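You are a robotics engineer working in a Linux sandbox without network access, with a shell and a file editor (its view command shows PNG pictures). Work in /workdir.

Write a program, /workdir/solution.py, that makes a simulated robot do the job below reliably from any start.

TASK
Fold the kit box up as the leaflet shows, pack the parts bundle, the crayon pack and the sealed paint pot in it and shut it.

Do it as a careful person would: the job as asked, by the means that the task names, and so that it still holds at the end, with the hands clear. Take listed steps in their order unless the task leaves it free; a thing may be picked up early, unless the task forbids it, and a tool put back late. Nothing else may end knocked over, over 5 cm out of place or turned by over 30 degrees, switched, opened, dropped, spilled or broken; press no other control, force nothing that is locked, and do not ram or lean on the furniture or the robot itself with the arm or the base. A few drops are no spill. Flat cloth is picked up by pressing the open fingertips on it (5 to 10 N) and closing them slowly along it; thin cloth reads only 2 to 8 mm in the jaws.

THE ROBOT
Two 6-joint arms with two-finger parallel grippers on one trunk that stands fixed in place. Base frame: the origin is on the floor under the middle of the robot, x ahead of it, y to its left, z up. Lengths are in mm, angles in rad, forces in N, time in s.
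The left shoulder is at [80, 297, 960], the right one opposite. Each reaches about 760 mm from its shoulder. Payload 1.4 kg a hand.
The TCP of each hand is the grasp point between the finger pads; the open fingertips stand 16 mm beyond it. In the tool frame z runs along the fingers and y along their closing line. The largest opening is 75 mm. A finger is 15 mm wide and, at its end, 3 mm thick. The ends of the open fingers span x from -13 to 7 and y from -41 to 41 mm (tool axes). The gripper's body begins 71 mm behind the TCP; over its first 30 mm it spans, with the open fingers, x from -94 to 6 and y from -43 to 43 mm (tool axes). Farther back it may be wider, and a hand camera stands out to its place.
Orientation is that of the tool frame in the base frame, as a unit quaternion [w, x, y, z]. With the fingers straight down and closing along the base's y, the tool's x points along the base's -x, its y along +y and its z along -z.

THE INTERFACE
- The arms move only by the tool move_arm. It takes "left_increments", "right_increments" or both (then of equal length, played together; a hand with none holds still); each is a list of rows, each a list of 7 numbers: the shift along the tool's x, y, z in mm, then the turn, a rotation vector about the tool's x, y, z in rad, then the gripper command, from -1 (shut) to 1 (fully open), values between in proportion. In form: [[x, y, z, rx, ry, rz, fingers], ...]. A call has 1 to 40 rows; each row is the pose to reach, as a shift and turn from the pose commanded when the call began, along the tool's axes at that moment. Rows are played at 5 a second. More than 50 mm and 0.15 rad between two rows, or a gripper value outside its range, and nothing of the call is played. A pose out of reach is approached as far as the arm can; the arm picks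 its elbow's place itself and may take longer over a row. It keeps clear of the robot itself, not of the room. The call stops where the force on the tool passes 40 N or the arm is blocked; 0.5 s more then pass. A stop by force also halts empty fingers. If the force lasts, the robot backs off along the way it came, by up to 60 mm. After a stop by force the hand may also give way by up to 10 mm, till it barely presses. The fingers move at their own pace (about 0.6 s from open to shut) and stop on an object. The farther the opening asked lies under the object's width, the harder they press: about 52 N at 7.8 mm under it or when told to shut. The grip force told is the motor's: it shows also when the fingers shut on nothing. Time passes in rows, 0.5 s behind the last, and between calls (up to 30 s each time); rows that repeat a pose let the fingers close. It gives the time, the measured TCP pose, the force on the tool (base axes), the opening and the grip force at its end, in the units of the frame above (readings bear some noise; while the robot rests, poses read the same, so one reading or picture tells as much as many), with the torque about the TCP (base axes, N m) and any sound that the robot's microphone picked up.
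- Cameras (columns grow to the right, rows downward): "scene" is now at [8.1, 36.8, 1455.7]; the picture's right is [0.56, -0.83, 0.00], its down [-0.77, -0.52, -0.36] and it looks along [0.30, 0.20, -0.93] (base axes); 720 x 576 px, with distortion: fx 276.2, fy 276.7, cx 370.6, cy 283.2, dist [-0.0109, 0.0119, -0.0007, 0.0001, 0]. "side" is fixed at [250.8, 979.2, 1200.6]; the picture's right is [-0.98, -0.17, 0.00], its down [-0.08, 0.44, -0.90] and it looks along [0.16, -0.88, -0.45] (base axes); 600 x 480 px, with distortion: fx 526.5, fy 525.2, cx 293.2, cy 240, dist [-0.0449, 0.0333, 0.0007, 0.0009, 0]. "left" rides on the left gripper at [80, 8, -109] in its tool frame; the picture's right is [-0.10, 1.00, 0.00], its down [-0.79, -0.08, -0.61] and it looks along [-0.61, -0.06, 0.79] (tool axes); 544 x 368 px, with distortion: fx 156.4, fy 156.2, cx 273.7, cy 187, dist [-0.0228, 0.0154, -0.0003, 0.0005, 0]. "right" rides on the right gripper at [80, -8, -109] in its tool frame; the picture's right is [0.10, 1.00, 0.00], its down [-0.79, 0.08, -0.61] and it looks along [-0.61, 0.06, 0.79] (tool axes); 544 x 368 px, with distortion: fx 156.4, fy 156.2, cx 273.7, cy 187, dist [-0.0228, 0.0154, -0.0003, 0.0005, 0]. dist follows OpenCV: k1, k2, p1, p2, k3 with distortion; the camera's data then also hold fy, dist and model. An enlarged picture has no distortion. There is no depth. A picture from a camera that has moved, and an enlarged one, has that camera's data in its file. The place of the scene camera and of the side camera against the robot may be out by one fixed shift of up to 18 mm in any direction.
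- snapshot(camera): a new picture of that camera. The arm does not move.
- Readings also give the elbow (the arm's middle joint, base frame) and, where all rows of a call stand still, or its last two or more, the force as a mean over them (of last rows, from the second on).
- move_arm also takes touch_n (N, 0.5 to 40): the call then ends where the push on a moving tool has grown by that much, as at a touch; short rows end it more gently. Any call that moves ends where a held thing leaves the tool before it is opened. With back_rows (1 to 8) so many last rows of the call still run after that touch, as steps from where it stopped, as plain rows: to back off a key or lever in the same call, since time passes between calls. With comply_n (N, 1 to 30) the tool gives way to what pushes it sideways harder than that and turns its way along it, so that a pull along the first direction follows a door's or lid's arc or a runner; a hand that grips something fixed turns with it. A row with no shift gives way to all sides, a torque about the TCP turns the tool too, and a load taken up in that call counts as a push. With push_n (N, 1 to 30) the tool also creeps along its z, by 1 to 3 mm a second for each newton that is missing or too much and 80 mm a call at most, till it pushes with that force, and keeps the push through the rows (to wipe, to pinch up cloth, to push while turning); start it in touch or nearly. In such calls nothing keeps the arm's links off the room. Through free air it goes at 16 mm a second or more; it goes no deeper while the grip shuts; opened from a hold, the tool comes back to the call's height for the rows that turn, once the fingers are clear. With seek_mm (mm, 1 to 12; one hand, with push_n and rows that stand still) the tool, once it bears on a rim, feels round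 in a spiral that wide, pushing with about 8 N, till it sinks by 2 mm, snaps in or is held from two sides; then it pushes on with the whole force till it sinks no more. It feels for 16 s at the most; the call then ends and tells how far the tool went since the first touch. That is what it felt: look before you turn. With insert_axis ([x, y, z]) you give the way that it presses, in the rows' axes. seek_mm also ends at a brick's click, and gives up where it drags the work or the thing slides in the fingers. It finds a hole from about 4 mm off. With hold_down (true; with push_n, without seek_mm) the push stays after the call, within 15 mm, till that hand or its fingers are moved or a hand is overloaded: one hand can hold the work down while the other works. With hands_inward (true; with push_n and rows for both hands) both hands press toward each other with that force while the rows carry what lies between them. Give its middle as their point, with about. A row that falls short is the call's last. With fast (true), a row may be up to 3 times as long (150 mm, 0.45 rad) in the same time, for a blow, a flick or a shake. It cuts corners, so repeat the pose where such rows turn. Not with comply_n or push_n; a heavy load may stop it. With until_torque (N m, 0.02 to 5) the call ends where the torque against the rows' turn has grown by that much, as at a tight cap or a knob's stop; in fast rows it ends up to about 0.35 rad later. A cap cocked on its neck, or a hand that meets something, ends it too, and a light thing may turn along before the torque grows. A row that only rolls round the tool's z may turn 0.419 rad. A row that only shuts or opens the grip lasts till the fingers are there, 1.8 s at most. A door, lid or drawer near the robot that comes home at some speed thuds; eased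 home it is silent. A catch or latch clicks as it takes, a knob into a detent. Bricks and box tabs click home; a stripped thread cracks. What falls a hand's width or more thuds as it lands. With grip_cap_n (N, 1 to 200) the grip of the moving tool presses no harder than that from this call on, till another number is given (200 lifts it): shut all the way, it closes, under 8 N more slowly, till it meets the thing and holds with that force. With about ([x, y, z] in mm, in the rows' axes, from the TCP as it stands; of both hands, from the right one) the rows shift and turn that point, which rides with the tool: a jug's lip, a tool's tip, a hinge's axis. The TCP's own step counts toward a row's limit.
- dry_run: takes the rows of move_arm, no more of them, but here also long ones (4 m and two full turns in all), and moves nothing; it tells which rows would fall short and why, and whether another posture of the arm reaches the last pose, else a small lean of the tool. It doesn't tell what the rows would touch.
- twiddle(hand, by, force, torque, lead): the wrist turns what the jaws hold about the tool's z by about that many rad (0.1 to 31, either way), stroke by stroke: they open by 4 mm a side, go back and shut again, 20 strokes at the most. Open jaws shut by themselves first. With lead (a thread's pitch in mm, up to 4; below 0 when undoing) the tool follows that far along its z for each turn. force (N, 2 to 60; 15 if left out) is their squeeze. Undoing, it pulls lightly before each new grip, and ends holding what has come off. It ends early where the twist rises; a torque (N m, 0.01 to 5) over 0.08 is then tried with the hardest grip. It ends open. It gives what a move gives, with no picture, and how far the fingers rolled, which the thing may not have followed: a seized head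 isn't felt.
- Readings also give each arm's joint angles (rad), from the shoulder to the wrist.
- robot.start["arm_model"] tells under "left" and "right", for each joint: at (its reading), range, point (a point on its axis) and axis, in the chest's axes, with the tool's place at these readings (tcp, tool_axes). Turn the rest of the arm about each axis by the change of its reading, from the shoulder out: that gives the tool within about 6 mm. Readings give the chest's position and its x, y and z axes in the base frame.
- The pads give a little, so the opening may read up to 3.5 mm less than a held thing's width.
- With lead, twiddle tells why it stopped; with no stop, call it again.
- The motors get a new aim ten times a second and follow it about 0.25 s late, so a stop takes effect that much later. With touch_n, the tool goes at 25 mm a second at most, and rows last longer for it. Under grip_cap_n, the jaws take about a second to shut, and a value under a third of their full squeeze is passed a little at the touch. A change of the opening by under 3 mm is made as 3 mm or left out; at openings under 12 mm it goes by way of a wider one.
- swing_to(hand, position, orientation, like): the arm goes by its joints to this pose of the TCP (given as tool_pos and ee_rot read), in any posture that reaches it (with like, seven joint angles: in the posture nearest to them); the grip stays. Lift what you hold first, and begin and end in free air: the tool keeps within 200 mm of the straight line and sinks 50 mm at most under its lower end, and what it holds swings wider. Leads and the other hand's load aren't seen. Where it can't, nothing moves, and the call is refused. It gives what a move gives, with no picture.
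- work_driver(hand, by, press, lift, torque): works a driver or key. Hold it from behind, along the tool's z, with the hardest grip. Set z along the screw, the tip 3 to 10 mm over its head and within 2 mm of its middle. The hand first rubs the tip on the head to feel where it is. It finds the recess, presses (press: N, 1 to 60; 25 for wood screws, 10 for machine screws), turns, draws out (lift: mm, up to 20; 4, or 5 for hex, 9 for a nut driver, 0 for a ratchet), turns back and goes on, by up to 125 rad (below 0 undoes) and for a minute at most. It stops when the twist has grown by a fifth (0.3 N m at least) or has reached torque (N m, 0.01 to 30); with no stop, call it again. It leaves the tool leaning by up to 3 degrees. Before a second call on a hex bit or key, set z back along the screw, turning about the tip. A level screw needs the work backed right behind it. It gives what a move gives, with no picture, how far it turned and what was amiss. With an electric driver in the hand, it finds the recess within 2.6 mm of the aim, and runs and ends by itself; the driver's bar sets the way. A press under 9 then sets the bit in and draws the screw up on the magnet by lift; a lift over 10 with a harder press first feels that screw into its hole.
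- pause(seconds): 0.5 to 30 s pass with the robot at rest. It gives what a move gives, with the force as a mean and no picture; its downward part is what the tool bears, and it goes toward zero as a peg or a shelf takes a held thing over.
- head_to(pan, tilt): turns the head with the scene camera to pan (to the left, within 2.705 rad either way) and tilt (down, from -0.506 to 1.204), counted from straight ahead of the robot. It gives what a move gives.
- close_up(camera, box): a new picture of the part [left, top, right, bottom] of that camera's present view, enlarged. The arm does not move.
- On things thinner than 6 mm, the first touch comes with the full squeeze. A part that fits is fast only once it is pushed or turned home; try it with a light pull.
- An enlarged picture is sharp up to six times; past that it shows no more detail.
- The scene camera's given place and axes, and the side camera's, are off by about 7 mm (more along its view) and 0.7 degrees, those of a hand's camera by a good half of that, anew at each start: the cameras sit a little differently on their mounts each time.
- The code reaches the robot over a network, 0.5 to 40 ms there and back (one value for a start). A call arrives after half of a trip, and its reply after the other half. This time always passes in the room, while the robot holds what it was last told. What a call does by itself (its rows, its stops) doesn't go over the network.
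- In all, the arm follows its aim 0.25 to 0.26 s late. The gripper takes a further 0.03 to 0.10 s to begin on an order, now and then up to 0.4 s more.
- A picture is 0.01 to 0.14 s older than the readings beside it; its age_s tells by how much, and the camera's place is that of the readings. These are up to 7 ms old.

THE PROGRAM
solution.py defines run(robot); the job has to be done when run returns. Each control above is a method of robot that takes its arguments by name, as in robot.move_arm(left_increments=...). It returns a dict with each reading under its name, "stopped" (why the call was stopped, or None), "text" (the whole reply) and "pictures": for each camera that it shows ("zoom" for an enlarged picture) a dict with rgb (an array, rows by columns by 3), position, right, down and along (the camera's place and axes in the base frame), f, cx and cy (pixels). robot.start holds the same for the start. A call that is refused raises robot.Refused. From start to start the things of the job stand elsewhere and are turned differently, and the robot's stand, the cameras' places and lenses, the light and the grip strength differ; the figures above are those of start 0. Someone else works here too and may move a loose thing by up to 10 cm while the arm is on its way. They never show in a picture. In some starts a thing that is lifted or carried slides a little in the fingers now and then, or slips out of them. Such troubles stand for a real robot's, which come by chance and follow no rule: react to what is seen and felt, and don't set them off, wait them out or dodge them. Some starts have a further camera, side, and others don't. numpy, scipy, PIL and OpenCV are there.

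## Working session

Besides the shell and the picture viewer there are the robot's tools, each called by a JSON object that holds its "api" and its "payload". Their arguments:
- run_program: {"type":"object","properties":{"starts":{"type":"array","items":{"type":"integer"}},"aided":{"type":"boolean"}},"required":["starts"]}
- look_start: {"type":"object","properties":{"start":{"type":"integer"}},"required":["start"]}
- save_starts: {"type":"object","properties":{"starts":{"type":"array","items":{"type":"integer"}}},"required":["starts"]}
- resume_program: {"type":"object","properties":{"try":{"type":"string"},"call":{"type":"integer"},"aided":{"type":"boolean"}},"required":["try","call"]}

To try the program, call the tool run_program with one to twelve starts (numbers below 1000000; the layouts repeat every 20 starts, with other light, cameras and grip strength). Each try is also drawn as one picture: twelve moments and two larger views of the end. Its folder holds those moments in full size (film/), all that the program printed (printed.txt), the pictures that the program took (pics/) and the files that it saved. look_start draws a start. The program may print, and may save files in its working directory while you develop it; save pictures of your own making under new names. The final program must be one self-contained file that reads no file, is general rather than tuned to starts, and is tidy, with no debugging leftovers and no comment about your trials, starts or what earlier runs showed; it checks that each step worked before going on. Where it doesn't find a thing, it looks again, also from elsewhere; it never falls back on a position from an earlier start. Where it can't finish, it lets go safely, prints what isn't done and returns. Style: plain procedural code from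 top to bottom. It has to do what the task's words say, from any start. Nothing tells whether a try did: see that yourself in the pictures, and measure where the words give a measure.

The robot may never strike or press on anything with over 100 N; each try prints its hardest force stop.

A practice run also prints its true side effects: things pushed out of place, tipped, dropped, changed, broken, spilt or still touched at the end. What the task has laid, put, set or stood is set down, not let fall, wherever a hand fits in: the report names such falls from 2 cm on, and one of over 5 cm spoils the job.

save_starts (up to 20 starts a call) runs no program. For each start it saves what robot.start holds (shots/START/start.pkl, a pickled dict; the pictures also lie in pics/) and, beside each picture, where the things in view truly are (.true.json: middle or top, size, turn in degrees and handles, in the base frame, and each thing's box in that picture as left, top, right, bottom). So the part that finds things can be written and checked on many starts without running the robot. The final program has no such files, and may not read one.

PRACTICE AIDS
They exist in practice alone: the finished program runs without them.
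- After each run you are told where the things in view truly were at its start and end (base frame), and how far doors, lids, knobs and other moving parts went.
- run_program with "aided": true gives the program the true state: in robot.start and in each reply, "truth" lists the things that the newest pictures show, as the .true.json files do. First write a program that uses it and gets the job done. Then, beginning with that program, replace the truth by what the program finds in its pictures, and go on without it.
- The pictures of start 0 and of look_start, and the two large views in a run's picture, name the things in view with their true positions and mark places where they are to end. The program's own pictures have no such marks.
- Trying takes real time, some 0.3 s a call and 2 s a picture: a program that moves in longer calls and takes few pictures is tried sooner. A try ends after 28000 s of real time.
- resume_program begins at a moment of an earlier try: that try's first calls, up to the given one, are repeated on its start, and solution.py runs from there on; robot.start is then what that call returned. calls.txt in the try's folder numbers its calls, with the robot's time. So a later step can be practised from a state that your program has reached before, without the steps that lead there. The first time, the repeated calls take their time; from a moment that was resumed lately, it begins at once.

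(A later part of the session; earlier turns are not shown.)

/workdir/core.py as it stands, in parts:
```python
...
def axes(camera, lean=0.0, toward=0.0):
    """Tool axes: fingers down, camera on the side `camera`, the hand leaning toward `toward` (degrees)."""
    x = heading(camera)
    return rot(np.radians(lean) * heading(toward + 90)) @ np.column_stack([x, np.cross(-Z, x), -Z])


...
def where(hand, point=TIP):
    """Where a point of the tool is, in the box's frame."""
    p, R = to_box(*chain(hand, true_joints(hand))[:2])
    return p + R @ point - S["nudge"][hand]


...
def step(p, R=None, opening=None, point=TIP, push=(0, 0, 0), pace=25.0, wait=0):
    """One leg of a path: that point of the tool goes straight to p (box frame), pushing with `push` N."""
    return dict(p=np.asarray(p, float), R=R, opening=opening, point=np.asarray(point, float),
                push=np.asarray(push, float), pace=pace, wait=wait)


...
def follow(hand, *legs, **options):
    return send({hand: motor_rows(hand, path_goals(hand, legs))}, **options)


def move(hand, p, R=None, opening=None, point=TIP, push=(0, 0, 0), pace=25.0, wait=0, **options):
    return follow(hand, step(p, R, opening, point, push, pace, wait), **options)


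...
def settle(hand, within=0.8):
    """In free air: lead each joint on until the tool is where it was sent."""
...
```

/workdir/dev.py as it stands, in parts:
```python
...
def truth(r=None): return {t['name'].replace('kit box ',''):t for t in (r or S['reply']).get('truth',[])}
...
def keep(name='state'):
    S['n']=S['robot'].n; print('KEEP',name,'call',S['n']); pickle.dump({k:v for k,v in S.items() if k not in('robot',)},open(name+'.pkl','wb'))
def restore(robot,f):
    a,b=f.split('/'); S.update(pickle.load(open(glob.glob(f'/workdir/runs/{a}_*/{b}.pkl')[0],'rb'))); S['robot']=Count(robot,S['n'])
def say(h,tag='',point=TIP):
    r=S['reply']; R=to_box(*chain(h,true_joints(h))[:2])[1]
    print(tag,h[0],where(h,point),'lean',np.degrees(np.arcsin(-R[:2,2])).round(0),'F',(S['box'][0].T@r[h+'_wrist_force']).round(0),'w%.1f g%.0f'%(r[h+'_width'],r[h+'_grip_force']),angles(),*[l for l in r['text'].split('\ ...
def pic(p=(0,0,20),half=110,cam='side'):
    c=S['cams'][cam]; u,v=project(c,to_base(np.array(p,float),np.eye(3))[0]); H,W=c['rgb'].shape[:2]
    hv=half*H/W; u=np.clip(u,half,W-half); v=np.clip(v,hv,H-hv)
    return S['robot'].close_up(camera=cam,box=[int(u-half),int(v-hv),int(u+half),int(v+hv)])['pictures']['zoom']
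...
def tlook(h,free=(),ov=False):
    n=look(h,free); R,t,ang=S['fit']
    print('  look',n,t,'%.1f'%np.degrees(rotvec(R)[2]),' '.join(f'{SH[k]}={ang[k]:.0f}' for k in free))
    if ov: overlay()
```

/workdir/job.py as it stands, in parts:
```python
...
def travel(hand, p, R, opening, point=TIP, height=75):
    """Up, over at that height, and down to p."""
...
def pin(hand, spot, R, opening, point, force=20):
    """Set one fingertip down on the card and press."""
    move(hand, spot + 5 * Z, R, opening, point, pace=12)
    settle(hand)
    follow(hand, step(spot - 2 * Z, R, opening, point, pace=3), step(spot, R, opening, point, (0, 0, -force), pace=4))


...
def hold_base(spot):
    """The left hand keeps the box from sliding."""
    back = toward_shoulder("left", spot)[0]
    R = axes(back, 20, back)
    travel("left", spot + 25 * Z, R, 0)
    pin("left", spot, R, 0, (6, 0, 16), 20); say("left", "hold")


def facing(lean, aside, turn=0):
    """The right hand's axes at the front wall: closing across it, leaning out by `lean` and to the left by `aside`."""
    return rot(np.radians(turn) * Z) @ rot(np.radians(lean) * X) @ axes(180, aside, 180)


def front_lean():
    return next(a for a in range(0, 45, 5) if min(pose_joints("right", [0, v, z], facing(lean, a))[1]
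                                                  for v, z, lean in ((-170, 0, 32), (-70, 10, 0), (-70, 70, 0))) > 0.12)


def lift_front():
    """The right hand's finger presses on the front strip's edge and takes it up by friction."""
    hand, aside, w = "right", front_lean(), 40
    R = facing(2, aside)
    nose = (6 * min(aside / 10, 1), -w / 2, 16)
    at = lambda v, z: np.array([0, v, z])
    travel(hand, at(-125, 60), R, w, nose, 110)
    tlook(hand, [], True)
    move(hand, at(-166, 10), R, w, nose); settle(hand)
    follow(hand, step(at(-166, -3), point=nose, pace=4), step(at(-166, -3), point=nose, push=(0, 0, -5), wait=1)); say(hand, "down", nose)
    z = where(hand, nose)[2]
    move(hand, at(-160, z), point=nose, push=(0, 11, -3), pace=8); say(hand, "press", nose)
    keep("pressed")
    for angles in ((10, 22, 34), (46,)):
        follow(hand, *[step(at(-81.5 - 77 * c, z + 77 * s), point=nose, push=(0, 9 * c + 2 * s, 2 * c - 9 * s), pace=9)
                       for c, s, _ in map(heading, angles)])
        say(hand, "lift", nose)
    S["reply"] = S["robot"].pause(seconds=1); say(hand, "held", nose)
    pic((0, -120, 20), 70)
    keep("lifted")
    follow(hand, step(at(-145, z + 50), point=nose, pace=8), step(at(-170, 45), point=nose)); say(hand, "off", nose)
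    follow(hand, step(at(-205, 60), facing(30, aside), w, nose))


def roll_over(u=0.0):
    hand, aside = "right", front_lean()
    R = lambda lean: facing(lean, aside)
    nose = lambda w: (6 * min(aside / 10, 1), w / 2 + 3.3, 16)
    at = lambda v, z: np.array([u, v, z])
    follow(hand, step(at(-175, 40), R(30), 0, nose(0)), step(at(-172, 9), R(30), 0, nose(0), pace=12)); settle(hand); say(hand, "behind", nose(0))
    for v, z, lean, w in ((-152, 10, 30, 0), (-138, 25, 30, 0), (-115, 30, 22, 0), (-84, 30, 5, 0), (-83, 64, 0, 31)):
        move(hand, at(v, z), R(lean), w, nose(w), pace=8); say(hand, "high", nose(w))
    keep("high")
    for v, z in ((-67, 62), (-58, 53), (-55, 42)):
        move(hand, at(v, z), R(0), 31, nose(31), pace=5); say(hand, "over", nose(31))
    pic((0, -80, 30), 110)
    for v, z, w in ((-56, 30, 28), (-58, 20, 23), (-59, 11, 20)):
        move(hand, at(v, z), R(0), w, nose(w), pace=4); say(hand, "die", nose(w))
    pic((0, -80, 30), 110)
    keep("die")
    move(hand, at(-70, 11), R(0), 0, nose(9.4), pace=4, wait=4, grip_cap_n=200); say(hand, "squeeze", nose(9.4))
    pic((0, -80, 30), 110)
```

```bash
cd /workdir
python3 - <<'E'
s=open('job.py').read()
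i=s.index('def lift_front'); j=s.index('def roll_over')
s=s[:i]+'''def raise_front():
    """The right hand's finger goes under the front strip and pushes it upright."""
    hand, aside, w = "right", front_lean(), 50
    R = lambda lean: facing(lean, aside, -aside * lean / 40)
    nose = (6, -w / 2, 16)
    at = lambda v, z: np.array([-6, v, z])
    travel(hand, at(-125, 60), R(15), w, nose, 110)
    tlook(hand, [], True)
    move(hand, at(-167, 10), R(28), w, nose); settle(hand)
    follow(hand, step(at(-166, -3), point=nose, pace=4), step(at(-166, -3), point=nose, push=(0, 0, -4))); say(hand, "down", nose)
    z = where(hand, nose)[2]
    move(hand, at(-155, z), point=nose, push=(0, 4, 0), pace=5, wait=1); say(hand, "under", nose)
    for v, dz, lean in ((-148, 14, 28), (-138, 30, 28), (-124, 42, 28), (-105, 40, 22), (-80, 30, 3)):
        move(hand, at(v, z + dz), R(lean), w, nose, pace=8); say(hand, "raise", nose)
    pic((0, -80, 30), 110)
    keep("raised")
    S["reply"] = S["robot"].pause(seconds=2)
    follow(hand, step(at(-120, 45), R(15), 75, nose), step(at(-140, 95), R(20), 75, nose)); say(hand, "off", nose)


'''+s[j:]
i=s.index('    follow(hand, step(at(-175, 40)'); j=s.index('    keep("high")')
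s=s[:i]+'''    follow(hand, step(at(-165, 95), R(20), 10, nose(10)), step(at(-155, 40), R(25), 10, nose(10))); say(hand, "behind", nose(10))
    for v, z, lean, w in ((-115, 36, 22, 10), (-86, 36, 5, 31), (-83, 64, 0, 31)):
        move(hand, at(v, z), R(lean), w, nose(w), pace=10); say(hand, "high", nose(w))
'''+s[j:]
s=s.replace('pin("left", spot, R, 0, (6, 0, 16), 20)','pin("left", spot, R, 0, (6, 0, 16), 27)').replace('R = axes(back, 20, back)','R = axes(back, 15, back)')
open('job.py','w').write(s)
E
cat > solution.py <<'E'
import sys; sys.path.insert(0,'/workdir')
from job import *
def run(robot):
    restore(robot,'037/hold')
    raise_front(); keep('front')
    if truth()['front wall']['now']>20: roll_over()
    keep()
E
```

```text
(no output)
```

{"api": "resume_program", "payload": {"try": "037_start18", "call": 120, "aided": true}}

```text
start 18: the program ran to its end; ended at 208 s after 17 calls; force stops 0; side effects: kit box is still touched; picture: runs/042_start18/film.png
truly, at the start (base frame, mm): kit box middle [376.0, 122.0, 741.0], turned 35.0 degrees; parts bundle middle [658.0, -39.0, 755.0], turned -37.0 degrees; kit box inside top [375.0, 123.0, 743.0], turned 35.0 degrees; crayon pack middle [610.0, -103.0, 755.0], turned -37.0 degrees; sealed paint pot middle [563.0, -168.0, 759.0], turned -37.0 degrees; kit box left side middle [284.0, 57.0, 741.0], turned to 0.0 degrees (shut 90.0, open 0.0); kit box left front ear middle [342.0, -25.0, 741.0], turned to 0.0 degrees (shut 90.0, open 0.0); kit box back wall middle [319.0, 204.0, 741.0], turned to -0.0 degrees (shut 90.0, open 0.0); kit box left back ear middle [227.0, 139.0, 741.0], turned to 0.0 degrees (shut 90.0, open 0.0); kit box front wall middle [434.0,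 40.0, 741.0], turned to -0.0 degrees (shut 90.0, open 0.0); kit box wall top middle [446.0, 22.0, 741.0], turned to 0.0 degrees (shut 90.0, open 0.0); kit box right side middle [468.0, 187.0, 741.0], turned to 0.0 degrees (shut 90.0, open 0.0); kit box inner wall middle [459.0, 4.0, 741.0], turned to 0.0 degrees (shut 90.0, open 0.0); kit box lid middle [264.0, 282.0, 741.0], turned to 0.0 degrees (shut 90.0, open 0.0); kit box right back ear middle [411.0, 268.0, 741.0], turned to 0.0 degrees (shut 90.0, open 0.0); kit box left lid wing middle [178.0, 225.0, 741.0], turned to 0.0 degrees (shut 90.0, open 0.0)
truly, at the end (base frame, mm): kit box middle [378.0, 123.0, 741.0], turned 35.0 degrees; parts bundle middle [658.0, -39.0, 755.0], turned -37.0 degrees; kit box inside top [377.0, 125.0, 743.0], turned 35.0 degrees; crayon pack middle [610.0, -103.0, 755.0], turned -37.0 degrees; sealed paint pot middle [563.0, -168.0, 759.0], turned -37.0 degrees; kit box back wall middle [320.0, 205.0, 741.0], turned to 0.1 degrees (shut 90.0, open 0.0); kit box right side middle [461.0, 182.0, 758.0], turned to 64.9 degrees (shut 90.0, open 0.0); kit box right back ear middle [404.0, 263.0, 758.0], turned to -1.3 degrees (shut 90.0, open 0.0); kit box inner wall middle [460.0, 6.0, 744.0], turned to -0.0 degrees (shut 90.0, open 0.0); kit box wall top middle [448.0, 23.0, 742.0], turned to 6.1 degrees (shut 90.0, open 0.0); kit box front wall middle [435.0, 41.0, 741.0], turned to -0.0 degrees (shut 90.0, open 0.0); kit box left front ear middle [358.0, 9.0, 767.0], turned to 80.1 degrees (shut 90.0, open 0.0); kit box left side middle [294.0, 65.0, 758.0], turned to 65.6 degrees (shut 90.0, open 0.0); kit box right front ear middle [495.0, 100.0, 767.0], turned to 69.3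 degrees (shut 90.0, open 0.0); kit box left back ear middle [237.0, 146.0, 758.0], turned to -0.4 degrees (shut 90.0, open 0.0); kit box lid middle [265.0, 283.0, 742.0], turned to -0.1 degrees (shut 90.0, open 0.0)
truly, parts that move: kit box left side turns from 90 (shut) to 0 (open) degrees: 0 at the start, 0 to 65.6 on the way, 65.6 at the end; kit box left front ear turns from 90 (shut) to 0 (open) degrees: 0 at the start, 0 to 80.2 on the way, 80.1 at the end; kit box back wall turns from 90 (shut) to 0 (open) degrees: -0 at the start, -0 to 0.1 on the way, 0.1 at the end; kit box left back ear turns from 90 (shut) to 0 (open) degrees: 0 at the start, -0.4 to 0 on the way, -0.4 at the end; kit box front wall turns from 90 (shut) to 0 (open) degrees: -0 at the start, -0.4 to 12 on the way, -0 at the end; kit box wall top turns from 90 (shut) to 0 (open) degrees: 0 at the start, 0 to 20.2 on the way, 6.1 at the end; kit box right side turns from 90 (shut) to 0 (open) degrees: 0 at the start, 0 to 64.9 on the way, 64.9 at the end; kit box inner wall turns from 90 (shut) to 0 (open) degrees: 0 at the start, -1.4 to 13.9 on the way, -0 at the end
  look 27 [-4.3  1.9 -0. ] -0.1 
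down r [  -8.  -166.7   -4.7] lean [-19. -23.] F [-7. -0.  7.] w49.8 g0 
under r [  -5.7 -154.7   -1.4] lean [-20. -24.] F [ 4. -5.  2.] w50.2 g1  box 378,122,741 35 t0
raise r [  -7.3 -156.2    3.7] lean [-20. -23.] F [ 6. -2. -3.] w50.2 g0 FW=2 WT=6
raise r [  -6.7 -152.4   18.1] lean [-20. -21.] F [ 5. -3. -3.] w50.2 g1 FW=8 WT=11 IW=4
raise r [  -6.4 -147.9   27.6] lean [-20. -19.] F [ 4. -4. -3.] w50.2 g1 FW=12 WT=14 IW=6
raise r [  -6.5 -145.5   27.4] lean [-19. -12.] F [-13.  -6.   1.] w50.5 g4 WT=17 IW=8
raise r [  -5.9 -141.2   31.2] lean [-15.   8.] F [ -8. -10.   3.] w50.9 g5 WT=20 IW=11 box 378,123,741 35 t0
KEEP raised call 135
off r [  -7.8 -143.9   92.2] lean [-17. -17.] F [-7.  1. -2.] w74.9 g0 FW=-0 WT=6 IW=-0
KEEP front call 137
KEEP state call 137
```

```bash
cd /workdir; ls; cat core.py
```

```text
__pycache__
an1.py
an2.py
an3.py
an4.py
an4_19.pkl
an5.py
an6.py
cal18.pkl
core.py
dev.py
exp.py
geo.py
job.py
lib.py
mont.py
outl.py
pics
runs
see.py
shots
solution.py
start0
tabulate.py
top.py
truepose.npy
vis.py
import numpy as np
import cv2
from scipy.ndimage import map_coordinates
from scipy.optimize import least_squares
from scipy.spatial.transform import Rotation

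HANDS = ("left", "right")
X, Y, Z = np.eye(3)

# The arm: lengths in mm, joint limits, and how its soft joints behave.
SIGN = {"left": -1, "right": 1}
BASE = {"left": np.array([60.0, 300, 960]), "right": np.array([60.0, -300, 960])}
LOW = np.array([-2.583, -1.536, 0.035, -1.536, 0.035, -2.059])
HIGH = np.array([3.019, 2.059, 3.054, 1.536, 3.107, 2.059])
UPPER, FORE, BEND, WRIST, TCP_X, TCP_Z = 264.0, 252.25, 0.2402, 74.0, 44.1, 166.4
STIFF = np.array([80.0, 80, 80, 10, 10, 10])
TIP = np.array([0.0, 0, 16])

S = {}


class Stuck(Exception):
    """A step could not be done."""


def unit(v):
    return np.asarray(v, float) / np.linalg.norm(v)


def rot(v):
    return Rotation.from_rotvec(v).as_matrix()


def rotvec(R):
    return Rotation.from_matrix(R).as_rotvec()


def heading(deg):
    return np.array([np.cos(np.radians(deg)), np.sin(np.radians(deg)), 0])


def axes(camera, lean=0.0, toward=0.0):
    """Tool axes: fingers down, camera on the side `camera`, the hand leaning toward `toward` (degrees)."""
    x = heading(camera)
    return rot(np.radians(lean) * heading(toward + 90)) @ np.column_stack([x, np.cross(-Z, x), -Z])


def chain(hand, q):
    """TCP, tool axes, and a point and the axis of each joint."""
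    s = SIGN[hand]
    out = heading(np.degrees(s * q[0]))
    side = np.cross(Z, out)
    pitch = q[1] + q[2] + q[3]
    upper, fore, wrist, x0 = (np.sin(a) * out + np.cos(a) * Z
                              for a in (q[1], q[1] + q[2] - BEND, pitch, pitch + np.pi / 2))
    points = BASE[hand] + np.cumsum([0 * Z, 20 * out, UPPER * upper, FORE * fore, WRIST * wrist, 0 * Z], axis=0)
    z = np.sin(q[4]) * wrist + s * np.cos(q[4]) * side
    x = np.cos(q[5]) * x0 + s * np.sin(q[5]) * np.cross(z, x0)
    R = np.column_stack([x, np.cross(z, x), z])
    return points[4] + TCP_X * x + TCP_Z * z, R, points, np.array([s * Z, side, side, side, s * x0, s * z])


def solve(hand, p, R):
    """Joint angles for a pose, and the room left to the nearest limit (below 0: out of reach)."""
    s = SIGN[hand]
    x, z = R[:, 0], R[:, 2]
    w = p - TCP_X * x - TCP_Z * z - BASE[hand]
    swing = np.arctan2(w[1], w[0])
    out = heading(np.degrees(swing))
    pitch = np.arctan2(z @ out, z[2]) % (2 * np.pi)
    yaw = np.arcsin(np.clip(z[1] * out[0] - z[0] * out[1], -1, 1))
    x0 = np.cos(pitch) * out - np.sin(pitch) * Z
    roll = np.arctan2(x @ np.cross(z, x0), x @ x0)
    a, b = w @ out - 20 - WRIST * np.sin(pitch), w[2] - WRIST * np.cos(pitch)
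    span = np.hypot(a, b)
    elbow = np.arccos(np.clip((span ** 2 - UPPER ** 2 - FORE ** 2) / (2 * UPPER * FORE), -1, 0.98))
    shoulder = np.arctan2(a, b) - np.arctan2(FORE * np.sin(elbow), UPPER + FORE * np.cos(elbow))
    q = np.array([s * swing, shoulder, elbow + BEND, pitch - shoulder - elbow - BEND, np.pi / 2 - s * yaw, s * roll])
    motor = q - S["offset"][hand]
    return q, min((motor - LOW).min(), (HIGH - motor).min(), (UPPER + FORE - 8 - span) / 100)


def drag(q):
    """How far each joint trails its aim, and how far it sags."""
    out = np.clip(q[1], 0, 0.95)
    return (np.radians([0.26, 0.55 + 0.65 * out, 0.55, 0.65, 0.46, 0.4]),
            np.radians([0, 0.45 * out ** 2, 0.13, 0, 0, 0]))


def read_joints(hand):
    return np.delete(S["reply"][hand + "_joint angles"], 2)


def true_joints(hand):
    return read_joints(hand) + S["offset"][hand]


def to_base(p, R):
    RB, tB = S["box"]
    return tB + RB @ p, RB @ R


def to_box(p, R):
    RB, tB = S["box"]
    return RB.T @ (p - tB), RB.T @ R


def where(hand, point=TIP):
    """Where a point of the tool is, in the box's frame."""
    p, R = to_box(*chain(hand, true_joints(hand))[:2])
    return p + R @ point - S["nudge"][hand]


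def anchor(hand):
    """Give the arm an absolute aim at the place where it is, so that later steps are known exactly."""
    q = np.clip(read_joints(hand), LOW + 0.02, HIGH - 0.02)
    p, R = chain(hand, q)[:2]
    S["reply"] = S["robot"].swing_to(hand=hand, position=p.tolist(),
                                     orientation=np.roll(Rotation.from_matrix(R).as_quat(), 1).tolist())
    S["aim"][hand] = q
    S["goal"][hand] = q + S["offset"][hand]
    S["load"][hand] = np.zeros(6)
    S["lead"][hand] = np.zeros(6)


def send(aims, **options):
    """Play lists of (motor angles, opening), one list for each hand that moves."""
    count = max(len(rows) for rows in aims.values())
    for first in range(0, count, 40):
        call = {}
        for hand, rows in aims.items():
            rows = (rows + rows[-1:] * count)[first:min(first + 40, count)]
            p0, R0 = chain(hand, S["aim"][hand])[:2]
            call[hand + "_increments"] = []
            for q, opening in rows:
                p, R = chain(hand, q)[:2]
                call[hand + "_increments"].append([*(R0.T @ (p - p0)).tolist(), *rotvec(R0.T @ R).tolist(),
                                                   float(np.clip(opening / 37.5 - 1, -1, 1))])
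            S["aim"][hand], S["opening"][hand] = rows[-1]
        reply = S["reply"] = S["robot"].move_arm(**call, **options)
        short = [hand for hand in aims if hand + " hand out of reach" in reply["text"]]
        if reply["stopped"] or short:
            print("   !", reply["stopped"], [l for l in reply["text"].split("\n") if "out of reach" in l])
            for hand in (aims if reply["stopped"] else short):
                anchor(hand)
            return False
    return True


def motor_rows(hand, goals):
    """Motor aims for (true angles, torques, opening): each joint is led by its drag and by its load."""
    rows = []
    last = S["aim"][hand]
    for q, load, opening in goals:
        band, sag = drag(q)
        S["lead"][hand] = np.clip(S["lead"][hand] + 6 * (q - S["goal"][hand]), -band, band)
        S["goal"][hand], S["load"][hand] = q, load
        aim = np.clip(q - S["offset"][hand] + S["lead"][hand] - sag + load / STIFF, LOW + 0.01, HIGH - 0.01)
        aim[2] = max(aim[2], BEND + 0.15)
        (p0, R0), (p1, R1) = chain(hand, last)[:2], chain(hand, aim)[:2]
        parts = int(max(np.linalg.norm(p1 - p0) / 42, np.linalg.norm(rotvec(R0.T @ R1)) / 0.135)) + 1
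        rows += [(last + (aim - last) * k / parts, opening) for k in range(1, parts + 1)]
        last = aim
    return rows


def pose_joints(hand, p, R, point=TIP):
    return solve(hand, *to_base(np.asarray(p, float) + S["nudge"][hand] - R @ point, R))


def step(p, R=None, opening=None, point=TIP, push=(0, 0, 0), pace=25.0, wait=0):
    """One leg of a path: that point of the tool goes straight to p (box frame), pushing with `push` N."""
    return dict(p=np.asarray(p, float), R=R, opening=opening, point=np.asarray(point, float),
                push=np.asarray(push, float), pace=pace, wait=wait)


def path_goals(hand, legs):
    goals = []
    q, load0, opening0 = S["goal"][hand], S["load"][hand], S["opening"][hand]
    for leg in legs:
        p0, R0 = to_box(*chain(hand, q)[:2])
        p0 = p0 + R0 @ leg["point"] - S["nudge"][hand]
        R1 = R0 if leg["R"] is None else leg["R"]
        opening = opening0 if leg["opening"] is None else leg["opening"]
        q1, room = pose_joints(hand, leg["p"], R1, leg["point"])
        if room < -0.03:
            raise Stuck(f"the {hand} hand can't reach {leg['p'].round()} {q1.round(2)}")
        tcp, R, points, spins = chain(hand, q1)
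        load = np.cross(spins, tcp + R @ leg["point"] - points) @ (S["box"][0] @ leg["push"]) / 1000
        bent = chain(hand, q1 + load / STIFF)
        load /= max(1, np.linalg.norm(bent[0] - tcp) / 122, np.linalg.norm(rotvec(R.T @ bent[1])) / 0.39)
        turn = rotvec(R0.T @ R1)
        span = max(np.linalg.norm(leg["p"] - p0), 200 * np.linalg.norm(turn), 100 * np.abs((load - load0) / STIFF).max())
        count = max(1, int(np.ceil(span / leg["pace"])))
        for k in range(1, count + 1):
            s = k / count
            q = pose_joints(hand, p0 + (leg["p"] - p0) * s, R0 @ rot(turn * s), leg["point"])[0]
            goals.append((q, load0 + (load - load0) * s, opening))
        goals += goals[-1:] * leg["wait"]
        load0, opening0 = load, opening
    return goals


def follow(hand, *legs, **options):
    return send({hand: motor_rows(hand, path_goals(hand, legs))}, **options)


def move(hand, p, R=None, opening=None, point=TIP, push=(0, 0, 0), pace=25.0, wait=0, **options):
    return follow(hand, step(p, R, opening, point, push, pace, wait), **options)


def swing(hand, q, opening=None):
    """Go to these true joint angles, joint by joint."""
    q0 = S["goal"][hand]
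    opening = S["opening"][hand] if opening is None else opening
    count = int(np.abs((q - q0) * [1.6, 1.4, 1.2, 1, 1, 1]).max() / 0.12) + 1
    return send({hand: motor_rows(hand, [(q0 + (q - q0) * k / count, np.zeros(6), opening)
                                         for k in range(1, count + 1)])})


def settle(hand, within=0.8):
    """In free air: lead each joint on until the tool is where it was sent."""
    for _ in range(3):
        miss = S["goal"][hand] - true_joints(hand)
        (p0, R0), (p1, R1) = chain(hand, S["goal"][hand])[:2], chain(hand, true_joints(hand))[:2]
        if np.linalg.norm(p1 - p0) < within and np.linalg.norm(rotvec(R0.T @ R1)) < within / 120:
            break
        band, sag = drag(S["goal"][hand])
        lag = S["aim"][hand] + sag - read_joints(hand)
        lead = np.where(miss * lag > 0, np.maximum(np.abs(lag), 0.8 * band), 0.9 * band) * np.sign(miss)
        lead = np.where(np.abs(miss) < 0.0013, 0.5 * lag, lead)
        S["lead"][hand] = np.clip(lead, -1.6 * band, 1.6 * band)
        aim = np.clip(S["goal"][hand] - S["offset"][hand] + S["lead"][hand] - sag, LOW + 0.01, HIGH - 0.01)
        send({hand: [(aim, S["opening"][hand])] * 2})


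def wake(robot):
    S.update(robot=robot, reply=robot.start, aim={}, goal={}, load={}, lead={}, eye={},
             offset={hand: np.zeros(6) for hand in HANDS}, nudge={hand: np.zeros(3) for hand in HANDS},
             opening={hand: 75.0 for hand in HANDS}, box=(np.eye(3), np.zeros(3)))
    for hand in HANDS:
        anchor(hand)
```

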